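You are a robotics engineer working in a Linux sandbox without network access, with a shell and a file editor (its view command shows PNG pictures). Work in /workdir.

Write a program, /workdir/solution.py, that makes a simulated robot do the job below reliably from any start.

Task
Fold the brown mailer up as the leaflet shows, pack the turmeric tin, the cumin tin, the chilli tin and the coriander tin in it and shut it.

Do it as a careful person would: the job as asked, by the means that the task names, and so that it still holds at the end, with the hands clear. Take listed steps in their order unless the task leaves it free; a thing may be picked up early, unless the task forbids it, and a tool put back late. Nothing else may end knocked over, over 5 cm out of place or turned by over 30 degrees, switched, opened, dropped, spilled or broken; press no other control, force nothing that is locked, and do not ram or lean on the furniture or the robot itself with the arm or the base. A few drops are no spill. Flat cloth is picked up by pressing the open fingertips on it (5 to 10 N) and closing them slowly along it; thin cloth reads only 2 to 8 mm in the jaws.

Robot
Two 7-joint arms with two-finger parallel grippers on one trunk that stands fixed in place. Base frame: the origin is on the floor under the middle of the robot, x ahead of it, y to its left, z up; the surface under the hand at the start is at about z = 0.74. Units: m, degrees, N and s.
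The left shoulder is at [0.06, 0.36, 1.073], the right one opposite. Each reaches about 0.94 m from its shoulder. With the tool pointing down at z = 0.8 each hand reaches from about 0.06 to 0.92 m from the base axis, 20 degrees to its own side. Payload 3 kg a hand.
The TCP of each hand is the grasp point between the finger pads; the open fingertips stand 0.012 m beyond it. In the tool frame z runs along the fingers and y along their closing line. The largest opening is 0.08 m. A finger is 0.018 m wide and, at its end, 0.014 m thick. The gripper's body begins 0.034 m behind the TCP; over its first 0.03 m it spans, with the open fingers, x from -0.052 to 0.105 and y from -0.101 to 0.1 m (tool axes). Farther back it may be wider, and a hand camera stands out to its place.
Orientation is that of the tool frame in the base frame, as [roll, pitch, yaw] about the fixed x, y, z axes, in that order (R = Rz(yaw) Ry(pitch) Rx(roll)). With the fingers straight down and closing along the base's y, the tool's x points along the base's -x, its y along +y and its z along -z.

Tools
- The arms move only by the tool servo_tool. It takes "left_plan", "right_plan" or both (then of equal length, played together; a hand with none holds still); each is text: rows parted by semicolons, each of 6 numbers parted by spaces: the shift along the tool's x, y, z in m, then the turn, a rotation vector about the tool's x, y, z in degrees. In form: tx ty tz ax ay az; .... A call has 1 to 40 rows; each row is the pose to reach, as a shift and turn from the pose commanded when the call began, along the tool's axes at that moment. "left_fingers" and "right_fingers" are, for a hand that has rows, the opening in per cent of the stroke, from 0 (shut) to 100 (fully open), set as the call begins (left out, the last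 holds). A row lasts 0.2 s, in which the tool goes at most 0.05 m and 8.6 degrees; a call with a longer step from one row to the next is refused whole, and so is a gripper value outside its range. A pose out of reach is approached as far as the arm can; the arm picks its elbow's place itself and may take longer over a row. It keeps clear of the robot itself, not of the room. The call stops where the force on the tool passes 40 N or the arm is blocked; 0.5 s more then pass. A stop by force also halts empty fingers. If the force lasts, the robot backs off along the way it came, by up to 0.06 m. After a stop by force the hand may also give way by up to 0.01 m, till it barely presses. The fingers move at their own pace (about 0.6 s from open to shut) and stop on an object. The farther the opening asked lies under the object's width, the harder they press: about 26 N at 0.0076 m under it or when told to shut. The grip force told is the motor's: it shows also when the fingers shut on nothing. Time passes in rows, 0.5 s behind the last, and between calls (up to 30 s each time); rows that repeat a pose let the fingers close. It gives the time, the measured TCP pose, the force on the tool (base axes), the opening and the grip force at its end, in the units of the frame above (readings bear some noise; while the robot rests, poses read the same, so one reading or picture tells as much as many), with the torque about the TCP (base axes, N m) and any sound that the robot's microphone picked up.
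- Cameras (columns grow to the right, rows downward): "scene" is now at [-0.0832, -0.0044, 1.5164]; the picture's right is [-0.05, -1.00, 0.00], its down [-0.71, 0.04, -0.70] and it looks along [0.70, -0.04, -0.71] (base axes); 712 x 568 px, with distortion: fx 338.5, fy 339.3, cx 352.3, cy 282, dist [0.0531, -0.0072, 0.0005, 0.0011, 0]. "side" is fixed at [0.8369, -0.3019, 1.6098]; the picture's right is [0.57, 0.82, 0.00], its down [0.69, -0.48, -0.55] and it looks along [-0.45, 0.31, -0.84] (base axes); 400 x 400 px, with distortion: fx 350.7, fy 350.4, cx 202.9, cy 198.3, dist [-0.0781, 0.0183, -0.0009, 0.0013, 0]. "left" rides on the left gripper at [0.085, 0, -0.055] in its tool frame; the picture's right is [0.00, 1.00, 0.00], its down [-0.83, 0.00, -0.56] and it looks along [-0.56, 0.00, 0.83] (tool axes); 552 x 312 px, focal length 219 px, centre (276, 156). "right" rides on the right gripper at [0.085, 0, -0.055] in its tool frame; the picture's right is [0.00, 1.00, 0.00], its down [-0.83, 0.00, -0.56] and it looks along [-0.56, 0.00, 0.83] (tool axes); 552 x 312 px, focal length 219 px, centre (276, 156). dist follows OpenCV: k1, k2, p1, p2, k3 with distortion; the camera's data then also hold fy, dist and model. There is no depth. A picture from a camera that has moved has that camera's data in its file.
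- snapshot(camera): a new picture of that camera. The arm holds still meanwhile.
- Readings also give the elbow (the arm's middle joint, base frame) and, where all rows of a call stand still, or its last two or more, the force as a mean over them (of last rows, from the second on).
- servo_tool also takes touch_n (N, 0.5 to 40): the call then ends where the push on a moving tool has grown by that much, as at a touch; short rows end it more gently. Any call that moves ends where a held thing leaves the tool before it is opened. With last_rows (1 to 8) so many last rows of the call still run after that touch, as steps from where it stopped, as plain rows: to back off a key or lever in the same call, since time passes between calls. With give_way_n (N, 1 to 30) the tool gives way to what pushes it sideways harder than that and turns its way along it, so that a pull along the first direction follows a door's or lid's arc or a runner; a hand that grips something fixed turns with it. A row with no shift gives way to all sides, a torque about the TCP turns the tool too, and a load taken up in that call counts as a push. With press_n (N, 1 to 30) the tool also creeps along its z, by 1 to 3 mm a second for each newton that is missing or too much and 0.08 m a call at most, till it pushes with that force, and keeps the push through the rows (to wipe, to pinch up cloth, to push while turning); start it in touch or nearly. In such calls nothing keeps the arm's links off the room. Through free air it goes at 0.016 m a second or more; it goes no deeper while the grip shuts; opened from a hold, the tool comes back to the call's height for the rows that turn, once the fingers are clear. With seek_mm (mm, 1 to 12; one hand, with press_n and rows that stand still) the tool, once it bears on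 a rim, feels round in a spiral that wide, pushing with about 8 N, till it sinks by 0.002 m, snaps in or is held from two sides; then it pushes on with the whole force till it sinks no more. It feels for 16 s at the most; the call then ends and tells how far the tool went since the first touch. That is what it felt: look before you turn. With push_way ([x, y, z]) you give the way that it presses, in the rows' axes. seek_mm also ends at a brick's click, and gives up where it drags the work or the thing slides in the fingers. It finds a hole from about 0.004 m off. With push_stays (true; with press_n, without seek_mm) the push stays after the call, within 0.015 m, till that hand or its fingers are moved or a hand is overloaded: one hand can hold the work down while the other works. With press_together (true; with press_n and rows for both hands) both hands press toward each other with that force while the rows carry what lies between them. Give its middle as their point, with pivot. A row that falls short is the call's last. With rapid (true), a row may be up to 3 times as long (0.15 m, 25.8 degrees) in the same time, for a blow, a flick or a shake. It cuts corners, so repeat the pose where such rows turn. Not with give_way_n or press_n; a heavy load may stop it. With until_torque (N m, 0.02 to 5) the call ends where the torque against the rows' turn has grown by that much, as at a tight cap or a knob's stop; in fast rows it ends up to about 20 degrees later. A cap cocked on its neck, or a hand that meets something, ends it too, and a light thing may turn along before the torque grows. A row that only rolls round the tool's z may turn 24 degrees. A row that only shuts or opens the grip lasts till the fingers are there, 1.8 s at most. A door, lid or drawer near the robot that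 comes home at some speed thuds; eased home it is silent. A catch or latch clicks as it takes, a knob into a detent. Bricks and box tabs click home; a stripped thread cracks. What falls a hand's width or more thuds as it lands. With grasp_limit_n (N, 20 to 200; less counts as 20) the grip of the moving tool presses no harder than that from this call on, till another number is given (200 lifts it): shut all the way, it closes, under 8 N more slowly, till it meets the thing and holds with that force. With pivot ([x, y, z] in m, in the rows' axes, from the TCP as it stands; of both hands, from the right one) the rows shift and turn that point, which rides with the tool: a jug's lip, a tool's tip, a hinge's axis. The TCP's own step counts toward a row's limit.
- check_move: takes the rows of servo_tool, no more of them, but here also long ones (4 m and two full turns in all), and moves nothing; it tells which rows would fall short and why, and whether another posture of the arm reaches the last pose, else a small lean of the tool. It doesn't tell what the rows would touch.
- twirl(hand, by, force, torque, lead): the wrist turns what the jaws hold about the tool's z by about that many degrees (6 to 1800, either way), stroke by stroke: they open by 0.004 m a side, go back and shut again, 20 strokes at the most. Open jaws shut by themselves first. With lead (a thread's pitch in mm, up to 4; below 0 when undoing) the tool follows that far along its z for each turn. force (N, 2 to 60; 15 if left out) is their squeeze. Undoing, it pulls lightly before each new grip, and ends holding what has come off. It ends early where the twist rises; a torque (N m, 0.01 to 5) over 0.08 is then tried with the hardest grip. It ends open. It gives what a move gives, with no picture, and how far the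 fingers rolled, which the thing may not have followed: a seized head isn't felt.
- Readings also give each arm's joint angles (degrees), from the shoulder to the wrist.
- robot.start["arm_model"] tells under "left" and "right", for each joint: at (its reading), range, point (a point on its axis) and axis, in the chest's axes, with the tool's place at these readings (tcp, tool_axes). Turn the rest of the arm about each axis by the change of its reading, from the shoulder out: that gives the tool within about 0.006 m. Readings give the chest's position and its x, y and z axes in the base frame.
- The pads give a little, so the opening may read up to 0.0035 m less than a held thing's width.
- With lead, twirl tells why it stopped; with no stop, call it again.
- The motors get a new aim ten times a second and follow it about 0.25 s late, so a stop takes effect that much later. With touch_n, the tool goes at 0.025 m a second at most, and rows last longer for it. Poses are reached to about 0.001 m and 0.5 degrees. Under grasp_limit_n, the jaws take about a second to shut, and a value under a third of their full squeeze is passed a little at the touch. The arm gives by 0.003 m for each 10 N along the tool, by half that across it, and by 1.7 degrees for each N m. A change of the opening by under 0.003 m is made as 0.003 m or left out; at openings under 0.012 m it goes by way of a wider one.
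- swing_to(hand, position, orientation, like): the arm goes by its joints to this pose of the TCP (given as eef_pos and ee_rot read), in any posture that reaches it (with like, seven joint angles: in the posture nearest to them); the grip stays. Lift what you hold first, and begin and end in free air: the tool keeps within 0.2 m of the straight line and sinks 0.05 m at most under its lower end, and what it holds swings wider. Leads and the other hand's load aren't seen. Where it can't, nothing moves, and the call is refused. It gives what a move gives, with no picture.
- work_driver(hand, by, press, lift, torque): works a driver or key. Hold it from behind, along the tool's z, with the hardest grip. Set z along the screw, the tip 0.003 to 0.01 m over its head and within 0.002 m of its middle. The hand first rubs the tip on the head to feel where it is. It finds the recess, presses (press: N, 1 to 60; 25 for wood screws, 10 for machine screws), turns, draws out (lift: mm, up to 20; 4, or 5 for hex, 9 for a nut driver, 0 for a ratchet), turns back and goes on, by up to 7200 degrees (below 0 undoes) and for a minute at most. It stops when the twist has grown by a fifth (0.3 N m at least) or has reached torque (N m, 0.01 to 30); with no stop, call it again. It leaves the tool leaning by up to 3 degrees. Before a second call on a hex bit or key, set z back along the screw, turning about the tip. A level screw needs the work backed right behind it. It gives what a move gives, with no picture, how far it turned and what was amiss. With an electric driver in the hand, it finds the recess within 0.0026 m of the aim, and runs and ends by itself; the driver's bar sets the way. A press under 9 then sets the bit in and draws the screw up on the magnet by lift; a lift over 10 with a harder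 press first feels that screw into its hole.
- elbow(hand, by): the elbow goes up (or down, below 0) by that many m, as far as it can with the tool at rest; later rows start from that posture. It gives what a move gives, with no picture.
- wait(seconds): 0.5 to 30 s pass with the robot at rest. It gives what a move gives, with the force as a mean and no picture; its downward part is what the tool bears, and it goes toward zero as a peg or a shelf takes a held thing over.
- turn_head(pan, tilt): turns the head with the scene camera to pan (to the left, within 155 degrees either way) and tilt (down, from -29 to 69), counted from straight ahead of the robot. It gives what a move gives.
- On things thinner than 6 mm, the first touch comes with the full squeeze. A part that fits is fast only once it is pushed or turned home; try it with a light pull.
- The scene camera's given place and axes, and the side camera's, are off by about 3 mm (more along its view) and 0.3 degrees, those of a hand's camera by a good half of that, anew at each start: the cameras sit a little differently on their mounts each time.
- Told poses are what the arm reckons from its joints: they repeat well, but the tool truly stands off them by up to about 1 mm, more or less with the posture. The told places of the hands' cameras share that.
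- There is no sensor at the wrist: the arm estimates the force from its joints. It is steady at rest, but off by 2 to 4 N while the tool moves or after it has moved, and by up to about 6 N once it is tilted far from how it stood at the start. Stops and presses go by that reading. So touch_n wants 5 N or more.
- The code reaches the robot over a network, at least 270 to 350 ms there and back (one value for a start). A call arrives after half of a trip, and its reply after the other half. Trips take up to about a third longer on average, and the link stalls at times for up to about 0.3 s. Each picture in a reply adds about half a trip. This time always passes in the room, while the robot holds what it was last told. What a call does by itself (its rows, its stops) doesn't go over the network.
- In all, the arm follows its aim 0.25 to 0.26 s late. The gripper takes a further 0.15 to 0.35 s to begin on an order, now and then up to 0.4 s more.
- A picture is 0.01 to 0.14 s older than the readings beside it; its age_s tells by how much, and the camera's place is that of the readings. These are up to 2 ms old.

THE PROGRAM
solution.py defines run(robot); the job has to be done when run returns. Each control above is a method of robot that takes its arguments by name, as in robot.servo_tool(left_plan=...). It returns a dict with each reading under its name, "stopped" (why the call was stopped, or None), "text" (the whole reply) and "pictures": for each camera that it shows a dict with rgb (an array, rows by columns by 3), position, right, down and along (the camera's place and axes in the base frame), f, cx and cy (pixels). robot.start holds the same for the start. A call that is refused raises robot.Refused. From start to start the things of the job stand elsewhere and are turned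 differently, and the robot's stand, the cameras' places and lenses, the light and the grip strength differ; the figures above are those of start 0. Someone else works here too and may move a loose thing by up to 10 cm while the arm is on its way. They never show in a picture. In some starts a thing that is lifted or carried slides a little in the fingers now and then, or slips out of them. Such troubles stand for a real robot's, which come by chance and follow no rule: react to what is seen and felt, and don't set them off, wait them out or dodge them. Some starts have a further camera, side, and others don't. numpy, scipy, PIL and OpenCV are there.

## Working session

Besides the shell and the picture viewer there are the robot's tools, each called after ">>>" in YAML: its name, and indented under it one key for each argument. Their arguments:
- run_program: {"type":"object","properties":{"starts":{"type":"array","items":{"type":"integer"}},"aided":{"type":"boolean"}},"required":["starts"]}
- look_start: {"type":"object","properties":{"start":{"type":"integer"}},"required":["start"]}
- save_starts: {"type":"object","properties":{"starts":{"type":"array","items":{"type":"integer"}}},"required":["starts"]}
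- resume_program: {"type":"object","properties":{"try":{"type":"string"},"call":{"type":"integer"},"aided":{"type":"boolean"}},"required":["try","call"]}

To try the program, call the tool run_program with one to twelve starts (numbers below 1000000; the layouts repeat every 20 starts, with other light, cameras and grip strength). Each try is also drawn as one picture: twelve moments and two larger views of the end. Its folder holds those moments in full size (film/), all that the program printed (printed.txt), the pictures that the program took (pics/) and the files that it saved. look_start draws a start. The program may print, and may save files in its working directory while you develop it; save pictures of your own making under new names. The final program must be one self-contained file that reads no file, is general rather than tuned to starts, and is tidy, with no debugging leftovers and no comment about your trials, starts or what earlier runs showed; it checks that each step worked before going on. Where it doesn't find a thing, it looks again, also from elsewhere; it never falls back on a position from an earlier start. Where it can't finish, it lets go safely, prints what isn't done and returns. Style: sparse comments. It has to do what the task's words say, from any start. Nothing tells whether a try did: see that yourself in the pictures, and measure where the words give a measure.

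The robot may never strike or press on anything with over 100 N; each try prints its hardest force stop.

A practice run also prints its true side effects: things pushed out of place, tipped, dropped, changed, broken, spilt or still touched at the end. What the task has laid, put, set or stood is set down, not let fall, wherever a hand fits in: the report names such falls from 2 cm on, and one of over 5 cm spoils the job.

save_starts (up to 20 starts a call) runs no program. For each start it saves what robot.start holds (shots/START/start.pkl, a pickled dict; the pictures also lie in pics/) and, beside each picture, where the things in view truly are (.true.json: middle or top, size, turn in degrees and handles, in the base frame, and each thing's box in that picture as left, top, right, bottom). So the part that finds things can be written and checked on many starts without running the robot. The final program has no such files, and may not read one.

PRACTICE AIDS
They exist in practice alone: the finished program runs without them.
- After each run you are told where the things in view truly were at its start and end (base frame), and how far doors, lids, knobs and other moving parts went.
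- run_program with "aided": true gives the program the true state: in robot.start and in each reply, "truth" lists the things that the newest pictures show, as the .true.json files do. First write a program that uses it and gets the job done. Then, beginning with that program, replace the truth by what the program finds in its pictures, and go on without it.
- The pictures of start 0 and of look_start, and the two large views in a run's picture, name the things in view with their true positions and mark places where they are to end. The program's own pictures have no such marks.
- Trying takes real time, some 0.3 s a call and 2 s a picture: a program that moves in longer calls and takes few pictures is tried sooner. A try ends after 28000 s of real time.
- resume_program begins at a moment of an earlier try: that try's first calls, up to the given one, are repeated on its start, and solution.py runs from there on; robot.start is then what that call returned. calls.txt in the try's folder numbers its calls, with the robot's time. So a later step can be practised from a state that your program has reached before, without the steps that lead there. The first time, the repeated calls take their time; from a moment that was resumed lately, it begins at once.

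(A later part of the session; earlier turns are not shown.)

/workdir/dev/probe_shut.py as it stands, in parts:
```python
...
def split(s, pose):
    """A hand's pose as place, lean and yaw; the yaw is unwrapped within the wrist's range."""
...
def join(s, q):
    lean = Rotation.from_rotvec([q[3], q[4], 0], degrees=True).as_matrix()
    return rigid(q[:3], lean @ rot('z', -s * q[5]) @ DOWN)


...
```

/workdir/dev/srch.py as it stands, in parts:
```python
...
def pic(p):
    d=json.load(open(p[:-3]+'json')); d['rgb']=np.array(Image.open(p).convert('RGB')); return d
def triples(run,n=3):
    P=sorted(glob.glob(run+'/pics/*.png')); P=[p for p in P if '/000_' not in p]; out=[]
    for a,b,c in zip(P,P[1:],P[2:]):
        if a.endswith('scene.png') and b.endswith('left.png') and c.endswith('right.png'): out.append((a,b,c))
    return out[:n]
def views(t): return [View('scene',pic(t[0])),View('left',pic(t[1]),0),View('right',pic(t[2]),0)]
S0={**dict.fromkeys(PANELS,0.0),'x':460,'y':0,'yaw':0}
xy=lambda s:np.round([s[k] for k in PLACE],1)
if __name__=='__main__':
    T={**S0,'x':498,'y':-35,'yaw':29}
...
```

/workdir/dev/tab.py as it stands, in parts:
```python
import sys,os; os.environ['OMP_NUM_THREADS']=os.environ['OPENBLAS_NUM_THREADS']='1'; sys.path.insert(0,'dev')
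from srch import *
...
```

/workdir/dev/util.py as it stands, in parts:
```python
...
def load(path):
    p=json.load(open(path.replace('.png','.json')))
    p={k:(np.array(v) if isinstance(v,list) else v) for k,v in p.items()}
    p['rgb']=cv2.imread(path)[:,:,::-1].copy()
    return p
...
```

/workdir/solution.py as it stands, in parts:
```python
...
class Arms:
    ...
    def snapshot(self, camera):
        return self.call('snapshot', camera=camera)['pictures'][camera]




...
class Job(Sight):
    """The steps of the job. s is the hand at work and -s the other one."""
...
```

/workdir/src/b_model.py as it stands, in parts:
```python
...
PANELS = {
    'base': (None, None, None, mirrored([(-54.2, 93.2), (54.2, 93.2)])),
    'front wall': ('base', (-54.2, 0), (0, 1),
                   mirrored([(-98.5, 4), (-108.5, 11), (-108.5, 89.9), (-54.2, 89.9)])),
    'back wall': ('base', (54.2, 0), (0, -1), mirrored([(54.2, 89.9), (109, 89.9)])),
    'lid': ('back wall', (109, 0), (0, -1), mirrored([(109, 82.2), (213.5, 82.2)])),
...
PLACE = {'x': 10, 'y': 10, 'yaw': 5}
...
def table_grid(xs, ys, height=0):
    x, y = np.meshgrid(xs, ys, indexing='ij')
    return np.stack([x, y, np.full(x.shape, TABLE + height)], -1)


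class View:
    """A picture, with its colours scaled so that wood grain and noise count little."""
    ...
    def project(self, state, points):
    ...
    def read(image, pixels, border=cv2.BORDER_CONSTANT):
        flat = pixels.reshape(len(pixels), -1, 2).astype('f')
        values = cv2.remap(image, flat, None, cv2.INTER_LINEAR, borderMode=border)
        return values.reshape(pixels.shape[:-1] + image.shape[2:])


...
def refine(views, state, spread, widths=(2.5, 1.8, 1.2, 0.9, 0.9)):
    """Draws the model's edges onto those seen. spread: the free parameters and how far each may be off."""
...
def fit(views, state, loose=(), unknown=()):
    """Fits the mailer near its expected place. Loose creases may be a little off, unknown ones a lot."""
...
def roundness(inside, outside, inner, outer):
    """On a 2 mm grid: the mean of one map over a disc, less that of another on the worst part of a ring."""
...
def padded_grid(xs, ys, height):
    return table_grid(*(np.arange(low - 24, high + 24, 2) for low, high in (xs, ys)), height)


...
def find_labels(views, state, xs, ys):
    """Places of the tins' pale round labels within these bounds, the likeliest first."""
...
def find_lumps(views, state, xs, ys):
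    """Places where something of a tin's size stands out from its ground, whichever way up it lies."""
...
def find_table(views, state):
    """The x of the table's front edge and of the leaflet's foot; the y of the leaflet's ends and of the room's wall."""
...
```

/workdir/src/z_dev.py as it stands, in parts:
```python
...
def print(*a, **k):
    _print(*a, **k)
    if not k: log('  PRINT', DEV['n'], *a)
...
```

>>> resume_program:
  try: "091_start304"
  call: 149
  aided: true

```text
start 304: the program ran to its end; ended at 350 s after 11 calls; force stops 0; side effects: kit front is still touched; picture: runs/092_start304/film.png
truly, at the start (base frame, m): brown mailer middle [0.402, 0.088, 0.741], turned -113.0 degrees; turmeric tin middle [0.572, 0.368, 0.753], turned -122.0 degrees; brown mailer inside top [0.406, 0.086, 0.743], turned -113.0 degrees; cumin tin middle [0.619, 0.251, 0.753], turned -28.0 degrees; chilli tin middle [0.557, -0.293, 0.753], turned 26.0 degrees; coriander tin middle [0.582, -0.162, 0.753], turned 177.0 degrees; brown mailer left inner wall middle [0.475, 0.255, 0.741], turned to 0.0 degrees (shut 90.0, open 0.0); leaflet middle [0.781, 0.02, 0.887], turned -90.0 degrees; brown mailer left wall top middle [0.463, 0.227, 0.741], turned to 0.0 degrees (shut 90.0, open 0.0); brown mailer right lid wing middle [0.511, -0.07, 0.741], turned to 0.0 degrees (shut 90.0, open 0.0); brown mailer tuck flap middle [0.621, -0.007, 0.741], turned to -0.0 degrees (shut 90.0, open 0.0); brown mailer left outer wall middle [0.45, 0.199, 0.741], turned to -0.0 degrees (shut 90.0, open 0.0); brown mailer left back ear middle [0.521, 0.16, 0.741], turned to 0.0 degrees (shut 90.0, open 0.0); brown mailer left front ear middle [0.374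, 0.224, 0.741], turned to -0.0 degrees (shut 90.0, open 0.0); leaflet middle [0.932, -0.225, 0.885], turned 90.0 degrees; brown mailer lid middle [0.551, 0.023, 0.741], turned to -0.0 degrees (shut 90.0, open 0.0)
truly, at the end (base frame, m): brown mailer middle [0.451, -0.041, 0.743], turned -90.0 degrees; turmeric tin middle [0.666, 0.37, 0.753], turned -107.0 degrees; brown mailer inside top [0.455, -0.041, 0.745], turned -90.0 degrees; cumin tin middle [0.666, 0.29, 0.753], turned -12.0 degrees; chilli tin middle [0.666, -0.371, 0.753], turned 11.0 degrees; coriander tin middle [0.667, -0.291, 0.753], turned 162.0 degrees; brown mailer right front ear middle [0.394, -0.155, 0.771], turned to -8.0 degrees (shut 90.0, open 0.0); brown mailer front wall middle [0.397, -0.041, 0.772], turned to 88.0 degrees (shut 90.0, open 0.0); brown mailer right outer wall middle [0.451, -0.162, 0.743], turned to 0.2 degrees (shut 90.0, open 0.0); brown mailer right wall top middle [0.452, -0.193, 0.744], turned to 0.1 degrees (shut 90.0, open 0.0); brown mailer left inner wall middle [0.451, 0.141, 0.744], turned to -0.0 degrees (shut 90.0, open 0.0); brown mailer right inner wall middle [0.452, -0.223, 0.744], turned to -0.0 degrees (shut 90.0, open 0.0); brown mailer left back ear middle [0.529, 0.072, 0.751], turned to 0.5 degrees (shut 90.0, open 0.0); brown mailer right back ear middle [0.53, -0.155, 0.751], turned to 0.0 degrees (shut 90.0, open 0.0); brown mailer left wall top middle [0.451, 0.111, 0.744], turned to 0.1 degrees (shut 90.0, open 0.0); brown mailer left lid wing middle [0.606, 0.061, 0.78], turned to 0.6 degrees (shut 90.0, open 0.0)
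truly, parts that move: brown mailer left inner wall turns from 90 (shut) to 0 (open) degrees: 0 at the start, 0 to 0 on the way, -0 at the end; brown mailer left wall top turns from 90 (shut) to 0 (open) degrees: 0 at the start, 0 to 0.1 on the way, 0.1 at the end; brown mailer right lid wing turns from 90 (shut) to 0 (open) degrees: 0 at the start, 0 to 0 on the way, 0 at the end; brown mailer tuck flap turns from 90 (shut) to 0 (open) degrees: -0 at the start, -0 to -0 on the way, -0 at the end; brown mailer left outer wall turns from 90 (shut) to 0 (open) degrees: -0 at the start, -0 to 5.3 on the way, 0.7 at the end; brown mailer left back ear turns from 90 (shut) to 0 (open) degrees: 0 at the start, 0 to 0.5 on the way, 0.5 at the end; brown mailer left front ear turns from 90 (shut) to 0 (open) degrees: -0 at the start, -19.7 to -0 on the way, -8 at the end; brown mailer lid turns from 90 (shut) to 0 (open) degrees: -0 at the start, -0 to -0 on the way, -0 at the end
s [ 1. -1. -3.] [3. 4. 1.] 2.7 44.9 tip 91.9 wall in hand [-63.5  -0.4  21.9] 87.6 nan [0.826, 0.753] 
25 [ 1. -1. -3.] [1. 3. 2.] 2.7 44.3 tip 80.5 wall in hand [-63.7   0.1  21.6] 86.4 nan [0.813, 0.753] 
15 [ 1. -1. -3.] [1. 2. 1.] 2.7 45.2 tip 64.4 wall in hand [-63.3  -0.4  22.4] 86.6 23.0 [0.795, 0.753] 
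10 [ 1. -1. -3.] [3. 1. 2.] 2.7 45.1 tip 56.9 wall in hand [-64.1  -0.2  22.6] 86.0 22.8 [0.787, 0.753] 
5 [ 1. -2. -3.] [2. 2. 1.] 2.7 45.5 tip 47.1 wall in hand [-63.8  -0.1  22.6] 86.5 22.7 [0.777, 0.753] 
2 [ 1. -2. -3.] [1. 3. 3.] 2.7 45.4 tip 41.9 wall in hand [-64.4  -0.2  22.5] 88.1 nan [0.771, 0.753]
```

```bash
cd /workdir; cut -c1-90 runs/079_start2004/printed.txt; for r in 352 345; do tail -62 runs/091_start$r/calls.txt | head -32 | awk '{printf "%s %d %s|", $1,$2,substr($4,1,2)}'; echo; done; sed -n '/def roll_side/,/squeeze_side(s, ((100/p' src/c_steps.py | sed -n '13,24p'
```

```text
Starting again on shutting the lid: stopped in row 26 (right hand): the force on the tool 
Starting again on shutting the lid: stopped in row 27 (right hand): the force on the tool 
467 991 sn|468 991 sn|469 994 se|470 997 se|471 1001 se|472 1004 se|473 1006 se|474 1007 se|475 1009 se|476 1011 se|477 1013 se|478 1018 se|479 1020 se|480 1023 se|481 1024 se|482 1029 se|483 1031 se|484 1031 sn|485 1031 sn|486 1032 sn|487 1037 se|488 1039 se|489 1042 se|490 1048 se|491 1053 se|492 1055 se|493 1058 se|494 1061 se|495 1062 sn|496 1062 sn|497 1063 sn|498 1067 se|
483 999 sn|484 1001 se|485 1004 se|486 1009 se|487 1012 se|488 1013 se|489 1015 se|490 1017 se|491 1019 se|492 1021 se|493 1026 se|494 1028 se|495 1031 se|496 1033 se|497 1037 se|498 1039 se|499 1040 sn|500 1040 sn|501 1041 sn|502 1047 se|503 1048 se|504 1052 se|505 1057 se|506 1061 se|507 1063 se|508 1066 se|509 1069 se|510 1070 sn|511 1070 sn|512 1071 sn|513 1076 se|514 1081 se|

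        def tipped(share):
            return self.held(22 * share, 90 - 2.75 * share)

        # Tipping the box lifts the flat side, and lowering it lays the side on a finger.
        self.go(s, self.over(s, under(225, 25), 100), 200, 0)
        self.go(-s, [tipped(t) for t in (0.2, 0.4, 0.6, 0.8, 1)], 50)
        self.go(s, [under(222, 13), under(201, 13)], 40)
        shares = 0.8, 0.6, 0.4, 0.2, 0
        self.move({-s: [tipped(t) for t in shares], s: [under(198 + 3 * t, 16 - 3 * t) for t in shares]}, 50)
        self.go(-s, self.held(dz=-3), 10)
        self.go(s, [arc(a) for a in range(10, 81, 5)], 40)
```

View /workdir/runs/091_start17012/film.png

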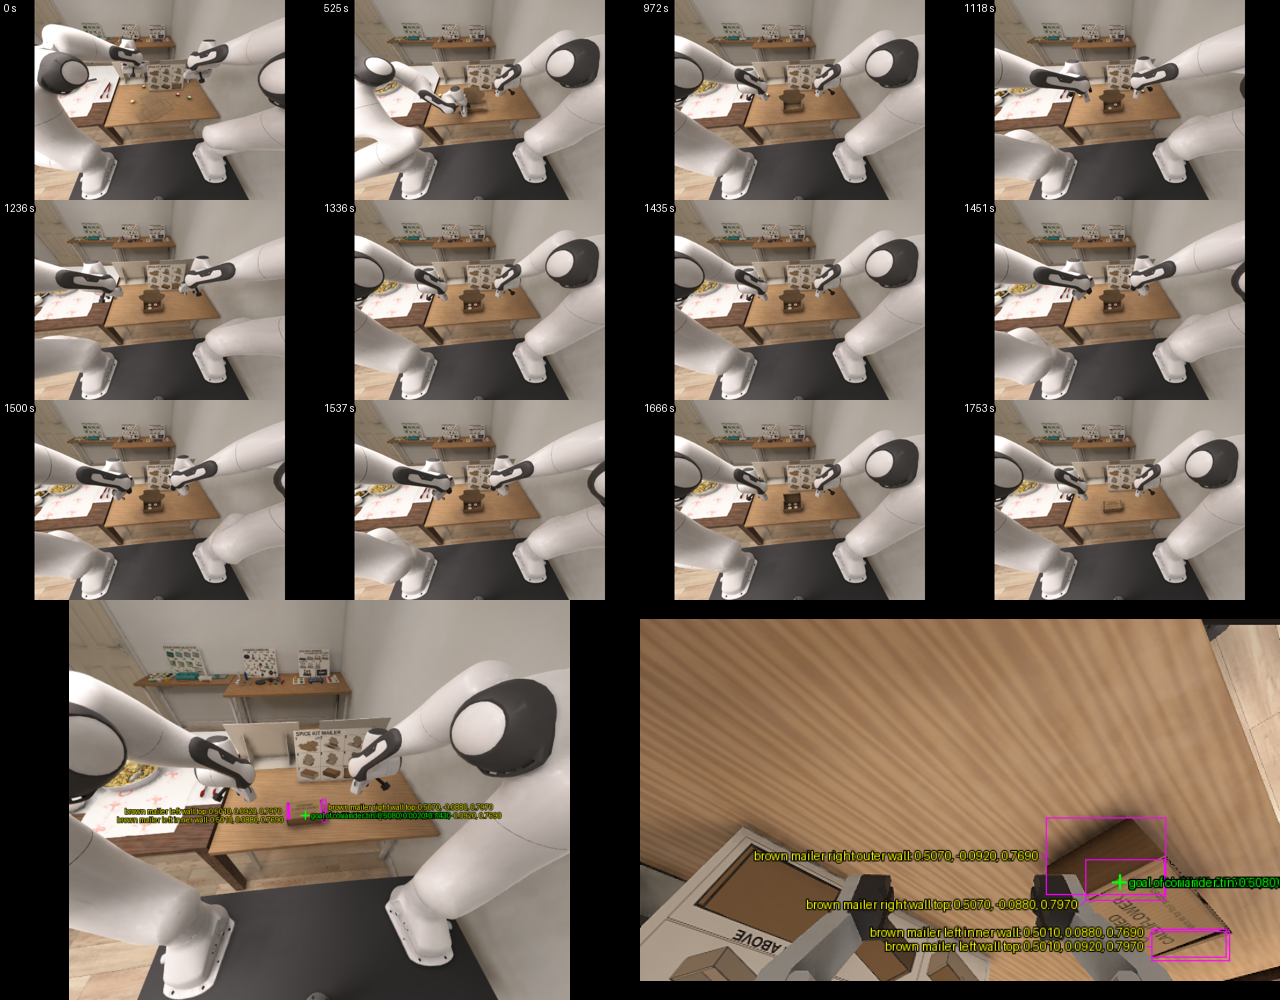

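```bash
cd /workdir && cat > dev/tins.py <<'EOF'
import sys,os; os.environ['OMP_NUM_THREADS']=os.environ['OPENBLAS_NUM_THREADS']='1'; sys.path.insert(0,'dev')
from srch import *
import srch,pickle
def calib(run,x,y,yaw):
    seen=[v for t in triples(run,3) for v in views(t)]; st=fit(seen[:3],{**S0,'x':x,'y':y,'yaw':yaw})
    m={(c,i):(3 if i<3 else .3)*s for i in range(6) for c,s in(('scene',1),('left',.55),('right',.55))}
    return refine(seen,{**st,**dict.fromkeys(m,0.)},{**PLACE,**m},(3,3,2.5,2,1.5,1.2,1,.9,.9,.9))
def maps(V,st,grid):
    o=[]
    for view in V:
        px=view.project(st,grid); pale,seen=view.read(view.pale*view.clear,px),view.read(view.clear,px)
        o.append(roundness(pale*np.clip(view.read(view.colour,px)[...,2]+1.1,0,1),np.maximum(pale,.7-seen),13,20.5))
    return o
if __name__=='__main__':
    run='runs/091_start17012'; st=calib(run,498,-35,29); T=triples(run,999); T.sort(key=lambda t:int(t[0].split('/')[-1].split('_')[0]))
    grid=padded_grid((440,570),(-90,90),27); ims=[]
    for t in T[30::3]:
        V=[View('scene',pic(t[0])),View('left',pic(t[1]),40),View('right',pic(t[2]),40)]; M=maps(V,st,grid)
        print(t[0][-14:-10],V[1].told[:3,3].round().astype(int),*['/'.join('%d'%(100*max(0,m[norm(grid[...,:2]-p,axis=2)<8].max())) for m in M) for p in ((524,30),(524,-30),(482,30),(482,-30))],len(find_labels(V,st,(345,890),(-610,450))))
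        if len(ims)<6 and T.index(t)%9==3:
            g=table_grid(np.arange(600,420,-1),np.arange(110,-110,-1),27); px=V[0].project(st,g)
            ims.append(np.vstack([V[0].read(V[0].lens['rgb'],px),np.uint8(255*V[0].read(V[0].pale,px))[...,None].repeat(3,2)]))
    Image.fromarray(np.hstack(ims)).save('/tmp/a.png')
EOF
python3 dev/tins.py
```

```text
/272 [446 158 826] 0/0/0 0/0/0 0/0/0 0/0/0 2
/291 [460 340 958] 0/0/0 0/0/0 0/0/0 0/0/0 2
/317 [460 340 957] 0/0/0 0/0/0 0/0/0 0/0/0 3
/336 [445 158 826] 0/0/0 0/0/0 0/0/0 0/0/0 2
/382 [460 340 957] 0/0/0 0/0/1 0/0/0 0/0/0 2
/432 [460 340 957] 0/0/0 0/0/0 0/0/0 0/0/0 3
/444 [ 502  274 1047] 0/0/0 0/0/0 0/0/0 0/0/0 3
/462 [ 411  280 1048] 0/0/0 0/0/0 0/0/0 0/0/0 2
/481 [ 357  325 1047] 0/0/0 0/0/0 0/0/0 0/0/0 2
/500 [460 341 957] 0/0/0 0/0/0 0/0/0 0/0/0 3
/512 [ 503  274 1048] 0/0/0 0/0/0 0/0/0 0/0/0 3
/538 [ 356  326 1047] 0/0/0 0/0/0 76/95/93 0/0/0 2
/559 [460 341 958] 0/0/0 0/0/0 80/98/0 0/0/0 3
/581 [ 411  280 1048] 0/0/0 93/98/99 74/93/57 0/0/0 2
/606 [ 355  326 1048] 69/93/90 93/98/99 0/0/0 0/0/0 2
/631 [ 357  325 1047] 75/94/90 93/98/99 94/99/99 0/0/0 3
/649 [ 412  280 1047] 74/91/89 92/98/99 93/99/99 0/0/0 3
/668 [ 357  324 1048] 73/93/92 93/99/99 94/99/99 0/0/0 3
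/696 [462 342 956] 74/96/0 93/98/0 94/99/99 0/0/0 3
/707 [ 413  280 1046] 70/95/88 92/97/99 94/99/99 0/0/0 3
/726 [ 356  324 1048] 76/91/91 93/98/99 93/99/99 0/0/0 3
/754 [460 341 955] 76/96/0 93/97/0 94/98/99 0/0/0 3
/765 [ 412  280 1045] 71/83/86 93/97/99 94/99/99 0/0/0 3
/787 [ 356  325 1048] 76/94/90 92/99/99 94/99/99 0/0/0 3
/806 [460 340 957] 72/0/36 92/11/40 93/99/99 0/0/0 3
/818 [ 502  274 1048] 71/96/94 92/99/99 94/99/92 0/0/0 3
/844 [ 552   61 1032] 74/99/85 92/99/99 93/100/99 69/83/90 4
/883 [460 340 958] 68/96/0 83/98/0 93/98/99 66/58/94 4
```

View /tmp/a.png

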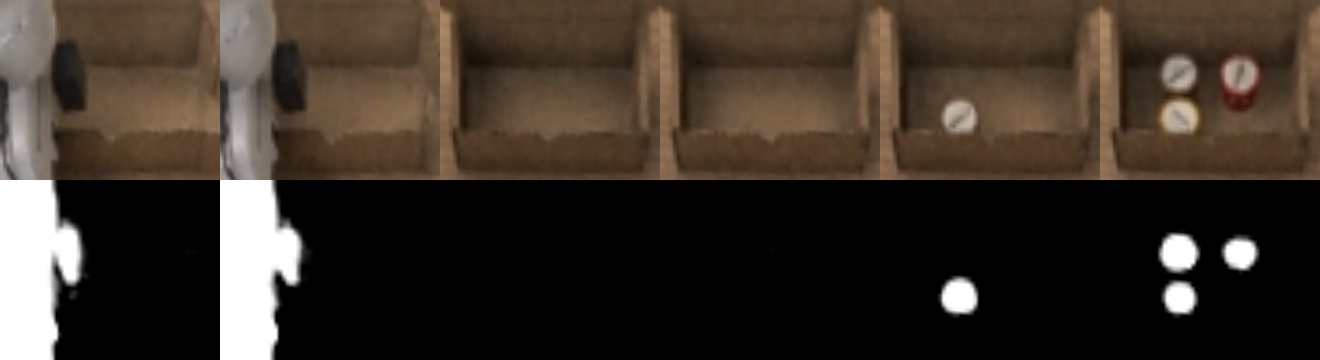

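```bash
cd /workdir && cat > dev/tins2.py <<'EOF'
import sys; sys.path.insert(0,'dev')
from tins import *
run='runs/091_start17012'; st=calib(run,498,-35,29); num=lambda t:int(t[0].split('/')[-1].split('_')[0]); T=sorted(triples(run,999),key=num)
e,f,l,w=find_table([View('scene',pic(run+'/pics/000_scene.png'))]+[v for t in T[:3] for v in views(t)],st); print(e,f,l,w)
st.update({k:90 for k in PANELS if 'lid' not in k and 'tuck' not in k and k!='base'},x=500,y=0,yaw=0)
vv=lambda t,a=30,b=30:[View('scene',pic(t[0])),View('left',pic(t[1]),a),View('right',pic(t[2]),b)]
for t in [t for t in T if 425<num(t)<470 or 800<num(t)<830]:
    V=vv(t); print(num(t),np.round(find_labels(V,st,(e+5,f+120),(w+25,450))).astype(int).tolist())
for a,b in((430,452),(805,828)):
    V=[v for t in T if a<num(t)<b for v in vv(t)]; print(len(V),'lumps',np.round(find_lumps(V,st,(e+5,f+120),(w+25,450))).astype(int).tolist())
W=Image.new('RGB',(1104,624))
for i,t in enumerate([t for t in T if 430<num(t)][:4]): W.paste(Image.open(t[2]),(i%2*552,i//2*312))
W.save('/tmp/a.png')
EOF
python3 dev/tins2.py
```

```text
341 768 (np.float64(-395.0), np.float64(35.0)) -640
426 [[709, 369], [706, 290], [705, -290]]
432 [[709, 369], [707, 289], [705, -290]]
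436 [[707, 288], [708, -292]]
440 [[707, -291], [708, 289]]
444 [[708, -291], [708, 366], [707, 285]]
454 [[709, 369], [707, 289], [706, -290]]
458 [[708, -292], [708, 288]]
462 [[707, -290], [708, 289]]
466 [[708, -291], [708, 365], [707, 284]]
806 [[480, 31], [527, -30], [528, 32]]
810 [[481, 31], [525, -29], [525, 32]]
814 [[525, -29], [481, 30], [525, 32]]
818 [[480, 31], [524, -29], [525, 32]]
12 lumps [[540, 71], [703, 288], [349, 436], [708, -286], [845, -17], [452, 71], [623, 444], [827, -71], [812, -143]]
12 lumps [[349, 436], [845, -17], [623, 444]]
```

View /tmp/a.png

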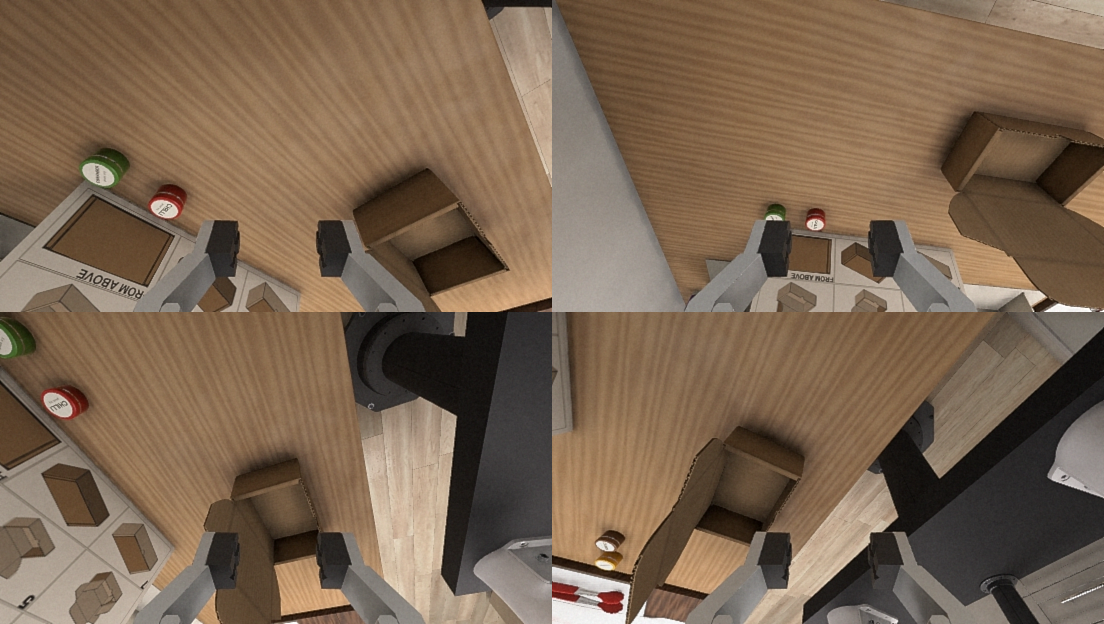

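```bash
cd /workdir; cat > dev/tins3.py <<'EOF'
import sys; sys.path.insert(0,'dev')
from tins import *
import multiprocessing as mp
cv2.setNumThreads(1)
num=lambda t:int(t[0].split('/')[-1].split('_')[0])
def tops(grid,score,ok):
    grid,score=grid[12:-12,12:-12],score[12:-12,12:-12].clip(0); o=[]
    while len(o)<5:
        p=grid.reshape(-1,3)[score.argmax()]; m=score.max(); score[norm(grid-p,axis=2)<33]=0
        if ok(p) or m==0: o.append(m)
    return o[3:5]
def one(run):
    T=sorted(triples(run,999),key=num); V0=[v for t in T[:3] for v in views(t)]
    e,f,l,w=find_table(V0,S0); grid=padded_grid((e+5,f+120),(w+25,450),27); out=[]
    T=[t for t in T[3:-5] if all(norm(np.abs(json.load(open(p[:-3]+'json'))['position'])-[.46,.34,.957])<.01 for p in t[1:])]
    for t in T[:2]+T[-5:]:
        tot=[0,0,0]
        for view in [View('scene',pic(t[0])),View('left',pic(t[1]),30),View('right',pic(t[2]),30)]:
            px=view.project(S0,grid); seen=view.read(view.clear,px); br=np.clip(view.read(view.colour,px)[...,2]+1.1,0,1)
            p0=view.read(view.pale*view.clear,px); p1=view.read(view.pale*view.clear*np.clip(1-view.colour[...,1]/.15,0,1),px)
            R=lambda p,r:roundness(p*br,np.maximum(p,.7-seen),13,r)
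            a=R(p1,20.5)
            for i,m in enumerate((R(p0,20.5),a,np.maximum(a,R(p1,18.5)))): tot[i]=tot[i]+np.maximum(m-.25,0)
        out.append([tops(grid,m,lambda p:p[0]<f-10 or not l[0]<p[1]<l[1]) for m in tot])
    out=np.array(out); return run[14:],out
if __name__=='__main__':
    runs=[r for r in sorted(glob.glob('runs/085*')+glob.glob('runs/091*')+glob.glob('runs/07[89]*')) if r not in('runs/085_start17012','runs/091_start304')]
    with mp.Pool() as p: Rs=p.map(one,runs)
    for i in range(3):
        a=sorted((round(float(o[:,i,0].min()),2),n) for n,o in Rs); b=sorted((round(float(o[:,i,1].max()),2),n) for n,o in Rs)
        print(i,'weakest',*[f'{n}:{v}' for v,n in a[:10]],'ghost',*[f'{n}:{v}' for v,n in b[-5:]])
EOF
timeout 570 python3 dev/tins3.py
```

```text
0 weakest 37:0.01 19017:0.12 38:0.17 17012:0.19 20018:0.21 7011:0.23 349:0.29 352:0.31 4007:0.31 345:0.33 ghost 40:0.12 379:0.15 6010:0.16 10019:0.2 380:0.21
1 weakest 37:0.1 17012:0.21 19017:0.21 38:0.23 7011:0.23 20018:0.25 4007:0.35 349:0.36 347:0.38 345:0.39 ghost 7011:0.09 380:0.1 11004:0.11 13000:0.11 8013:0.11
2 weakest 37:0.1 17012:0.21 19017:0.21 38:0.23 7011:0.23 20018:0.25 4007:0.35 349:0.36 347:0.38 345:0.39 ghost 7011:0.09 380:0.1 11004:0.11 13000:0.11 8013:0.11
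```

```bash
cd /workdir && cat > dev/probe_tail.py <<'EOF'

def run(robot):
    from PIL import Image
    j = Job(robot); r = robot.start
    print(r.get('stopped')); print({k: np.round(r[k], 3).tolist() for k in r if k.endswith(('_force', 'torque', 'eef_pos', 'width', 'elbow'))})
    for c in ('scene', 'left', 'right'): j.snapshot(c)
    T = {x['name'][13:]: x for x in j.reply.get('truth', [])}
    print({k: (T[k].get('now'), T[k].get('centre')) for k in ('', 'lid', 'tuck flap', 'right lid wing', 'left lid wing', 'right wall top') if k in T})
EOF
cat dev/final_v3.py dev/probe_tail.py > solution.py
```

```text
(no output)
```

>>> resume_program:
  try: "091_start352"
  call: 490
  aided: true

```text
start 352: the program ran to its end; ended at 1050 s after 3 calls; force stops 0; side effects: kit right side is still touched; kit right roll is still touched; picture: runs/093_start352/film.png
truly, at the start (base frame, m): brown mailer middle [0.497, -0.035, 0.741], turned -61.0 degrees; turmeric tin middle [0.598, 0.22, 0.753], turned -164.0 degrees; brown mailer inside top [0.501, -0.033, 0.743], turned -61.0 degrees; cumin tin middle [0.841, 0.101, 0.753], turned 56.0 degrees; chilli tin middle [0.662, -0.299, 0.753], turned 16.0 degrees; coriander tin middle [0.601, -0.416, 0.753], turned -143.0 degrees; brown mailer left back ear middle [0.512, 0.103, 0.741], turned to 0.0 degrees (shut 90.0, open 0.0); brown mailer left lid wing middle [0.589, 0.134, 0.741], turned to 0.0 degrees (shut 90.0, open 0.0); brown mailer right inner wall middle [0.587, -0.194, 0.741], turned to 0.0 degrees (shut 90.0, open 0.0); brown mailer left outer wall middle [0.438, 0.071, 0.741], turned to -0.0 degrees (shut 90.0, open 0.0); brown mailer left wall top middle [0.423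, 0.097, 0.741], turned to 0.0 degrees (shut 90.0, open 0.0); brown mailer left inner wall middle [0.408, 0.124, 0.741], turned to 0.0 degrees (shut 90.0, open 0.0); brown mailer right front ear middle [0.483, -0.173, 0.741], turned to -0.0 degrees (shut 90.0, open 0.0); brown mailer right wall top middle [0.572, -0.167, 0.741], turned to 0.0 degrees (shut 90.0, open 0.0); brown mailer back wall middle [0.569, 0.005, 0.741], turned to -0.0 degrees (shut 90.0, open 0.0); brown mailer right outer wall middle [0.557, -0.14, 0.741], turned to -0.0 degrees (shut 90.0, open 0.0)
truly, at the end (base frame, m): brown mailer middle [0.506, 0.004, 0.741], turned -88.0 degrees; turmeric tin middle [0.486, 0.033, 0.756], turned -130.0 degrees; brown mailer inside top [0.51, 0.004, 0.743], turned -88.0 degrees; cumin tin middle [0.531, 0.036, 0.756], turned 126.0 degrees; chilli tin middle [0.532, -0.024, 0.756], turned 2.0 degrees; coriander tin middle [0.489, -0.025, 0.756], turned -164.0 degrees; brown mailer right wall top middle [0.51, -0.086, 0.797], turned to 89.5 degrees (shut 90.0, open 0.0); brown mailer right outer wall middle [0.51, -0.089, 0.769], turned to 89.6 degrees (shut 90.0, open 0.0); brown mailer right inner wall middle [0.51, -0.082, 0.77], turned to 89.7 degrees (shut 90.0, open 0.0); brown mailer right front ear middle [0.479, -0.087, 0.768], turned to 89.5 degrees (shut 90.0, open 0.0); brown mailer right back ear middle [0.54, -0.085, 0.768], turned to 89.5 degrees (shut 90.0, open 0.0); brown mailer right lid wing middle [0.543, -0.077, 0.85], turned to 87.9 degrees (shut 90.0, open 0.0); brown mailer left lid wing middle [0.537, 0.083, 0.85], turned to 103.3 degrees (shut 90.0, open 0.0); brown mailer left wall top middle [0.502, 0.094, 0.796], turned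 to 90.7 degrees (shut 90.0, open 0.0); brown mailer tuck flap middle [0.539, 0.006, 0.915], turned to 55.5 degrees (shut 90.0, open 0.0); brown mailer left front ear middle [0.472, 0.093, 0.768], turned to 89.5 degrees (shut 90.0, open 0.0)
truly, parts that move: brown mailer left back ear turns from 90 (shut) to 0 (open) degrees: 0 at the start, -4.1 to 126.1 on the way, 89.5 at the end; brown mailer left lid wing turns from 90 (shut) to 0 (open) degrees: 0 at the start, 0 to 172 on the way, 103.3 at the end; brown mailer right inner wall turns from 90 (shut) to 0 (open) degrees: 0 at the start, 0 to 109.8 on the way, 89.7 at the end; brown mailer left outer wall turns from 90 (shut) to 0 (open) degrees: -0 at the start, -0.1 to 90.5 on the way, 89.5 at the end; brown mailer left wall top turns from 90 (shut) to 0 (open) degrees: 0 at the start, -0.1 to 98.9 on the way, 90.7 at the end; brown mailer left inner wall turns from 90 (shut) to 0 (open) degrees: 0 at the start, 0 to 107.5 on the way, 88.5 at the end; brown mailer right front ear turns from 90 (shut) to 0 (open) degrees: -0 at the start, -17.9 to 159.1 on the way, 89.5 at the end; brown mailer right wall top turns from 90 (shut) to 0 (open) degrees: 0 at the start, 0 to 94.5 on the way, 89.5 at the end
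None
{'left_eef_pos': [0.473, 0.058, 0.861], 'left_force': [2.5, -0.3, 2.2], 'left_wrist_torque': [0.08, 0.28, -0.14], 'left_width': 0.0, 'left_finger_force': 25.8, 'left_elbow': [0.226, 0.299, 1.348], 'right_eef_pos': [0.5, -0.1, 0.805], 'right_force': [-4.6, -2.2, 17.3], 'right_wrist_torque': [0.09, 0.29, 0.45], 'right_width': 0.056, 'right_finger_force': 0.5, 'right_elbow': [0.251, -0.296, 1.33]}
{'': (None, [0.489, -0.025, 0.756]), 'tuck flap': (55.5, [0.539, 0.006, 0.915]), 'right lid wing': (87.9, [0.543, -0.077, 0.85]), 'left lid wing': (103.3, [0.537, 0.083, 0.85]), 'right wall top': (89.5, [0.51, -0.086, 0.797])}
```

```bash
cd /workdir && cp dev/final_v3.py solution.py && wc -l src/*.py && cat dev/b.py dev/ed.py
```

```text
  195 src/a_core.py
  345 src/b_model.py
  119 src/b_sight.py
  748 src/c_steps.py
  107 src/z_dev.py
 1514 total
#!/usr/bin/env python3
"""b.py sight|final [fine=a,b] [RUN CALL  (body of the resumed main on stdin; j is the job)]"""
import sys,glob,base64,textwrap
a=sys.argv[1:]; mode=a.pop(0); rd=lambda f:open('/workdir/src/'+f).read()
src=rd('a_core.py')+rd('b_model.py')+rd('b_sight.py')+rd('c_steps.py')
if mode!='final':
    src+=rd('z_dev.py')
    if a and a[0].startswith('fine='): src+=f"DEV['fine']=set({a.pop(0)[5:].split(',')})\n"
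    if a:
        d=sorted(glob.glob(f'/workdir/runs/{a[0]}*'))[0]; blob=base64.b64encode(open(f'{d}/state{a[1]}.pkl','rb').read())
        src+=f"def run(robot):\n    j=resume(robot,{blob},{a[1]})\n    try:\n"+textwrap.indent(sys.stdin.read(),' '*8)+"    except Trouble as t: log('TROUBLE',t)\n    finish(j)\n"
compile(src,'s','exec'); open('/workdir/solution.py','w').write(src)
def edit(p,*pairs):
    p='/workdir/src/'+p; s=open(p).read()
    for a,b in zip(pairs[::2],pairs[1::2]):
        assert s.count(a)==1,(s.count(a),a)
        s=s.replace(a,b)
    open(p,'w').write(s)
## ctx8
dev/b.py sight|final; dev/dry.py EDGE, dev/dry2.py (parking on all layouts) OK
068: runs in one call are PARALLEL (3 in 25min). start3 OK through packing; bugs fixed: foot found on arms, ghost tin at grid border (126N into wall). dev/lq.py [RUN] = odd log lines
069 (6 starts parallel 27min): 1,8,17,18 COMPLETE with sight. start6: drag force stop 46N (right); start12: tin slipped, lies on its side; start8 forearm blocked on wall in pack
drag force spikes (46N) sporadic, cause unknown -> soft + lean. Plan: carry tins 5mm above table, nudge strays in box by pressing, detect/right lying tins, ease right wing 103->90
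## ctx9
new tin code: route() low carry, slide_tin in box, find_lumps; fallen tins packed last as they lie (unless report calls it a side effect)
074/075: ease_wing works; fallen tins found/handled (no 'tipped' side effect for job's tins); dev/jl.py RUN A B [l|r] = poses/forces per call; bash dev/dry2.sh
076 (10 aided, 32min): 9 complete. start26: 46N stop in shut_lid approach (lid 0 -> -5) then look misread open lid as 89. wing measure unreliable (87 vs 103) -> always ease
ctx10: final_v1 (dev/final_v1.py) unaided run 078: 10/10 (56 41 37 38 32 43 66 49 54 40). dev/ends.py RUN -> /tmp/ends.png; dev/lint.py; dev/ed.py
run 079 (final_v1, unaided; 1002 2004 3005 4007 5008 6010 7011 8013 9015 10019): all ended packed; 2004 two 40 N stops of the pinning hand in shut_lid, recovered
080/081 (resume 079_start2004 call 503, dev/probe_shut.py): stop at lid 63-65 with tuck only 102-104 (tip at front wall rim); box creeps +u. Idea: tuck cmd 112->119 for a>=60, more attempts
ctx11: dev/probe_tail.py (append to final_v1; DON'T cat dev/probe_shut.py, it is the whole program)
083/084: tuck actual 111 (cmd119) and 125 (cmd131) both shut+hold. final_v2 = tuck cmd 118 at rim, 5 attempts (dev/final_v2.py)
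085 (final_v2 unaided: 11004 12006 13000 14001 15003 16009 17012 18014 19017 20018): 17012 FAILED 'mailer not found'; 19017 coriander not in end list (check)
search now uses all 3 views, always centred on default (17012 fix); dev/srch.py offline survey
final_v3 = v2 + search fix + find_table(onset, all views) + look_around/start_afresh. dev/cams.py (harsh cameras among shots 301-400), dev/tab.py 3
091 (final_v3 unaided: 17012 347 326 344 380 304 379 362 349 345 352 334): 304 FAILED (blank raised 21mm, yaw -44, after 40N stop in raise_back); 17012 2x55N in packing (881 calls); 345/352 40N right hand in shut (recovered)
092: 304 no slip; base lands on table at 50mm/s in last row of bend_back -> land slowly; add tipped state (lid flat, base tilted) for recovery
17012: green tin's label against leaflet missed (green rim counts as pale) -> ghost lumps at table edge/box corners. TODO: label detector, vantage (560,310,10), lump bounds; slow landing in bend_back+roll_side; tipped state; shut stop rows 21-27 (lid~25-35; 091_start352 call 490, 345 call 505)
```

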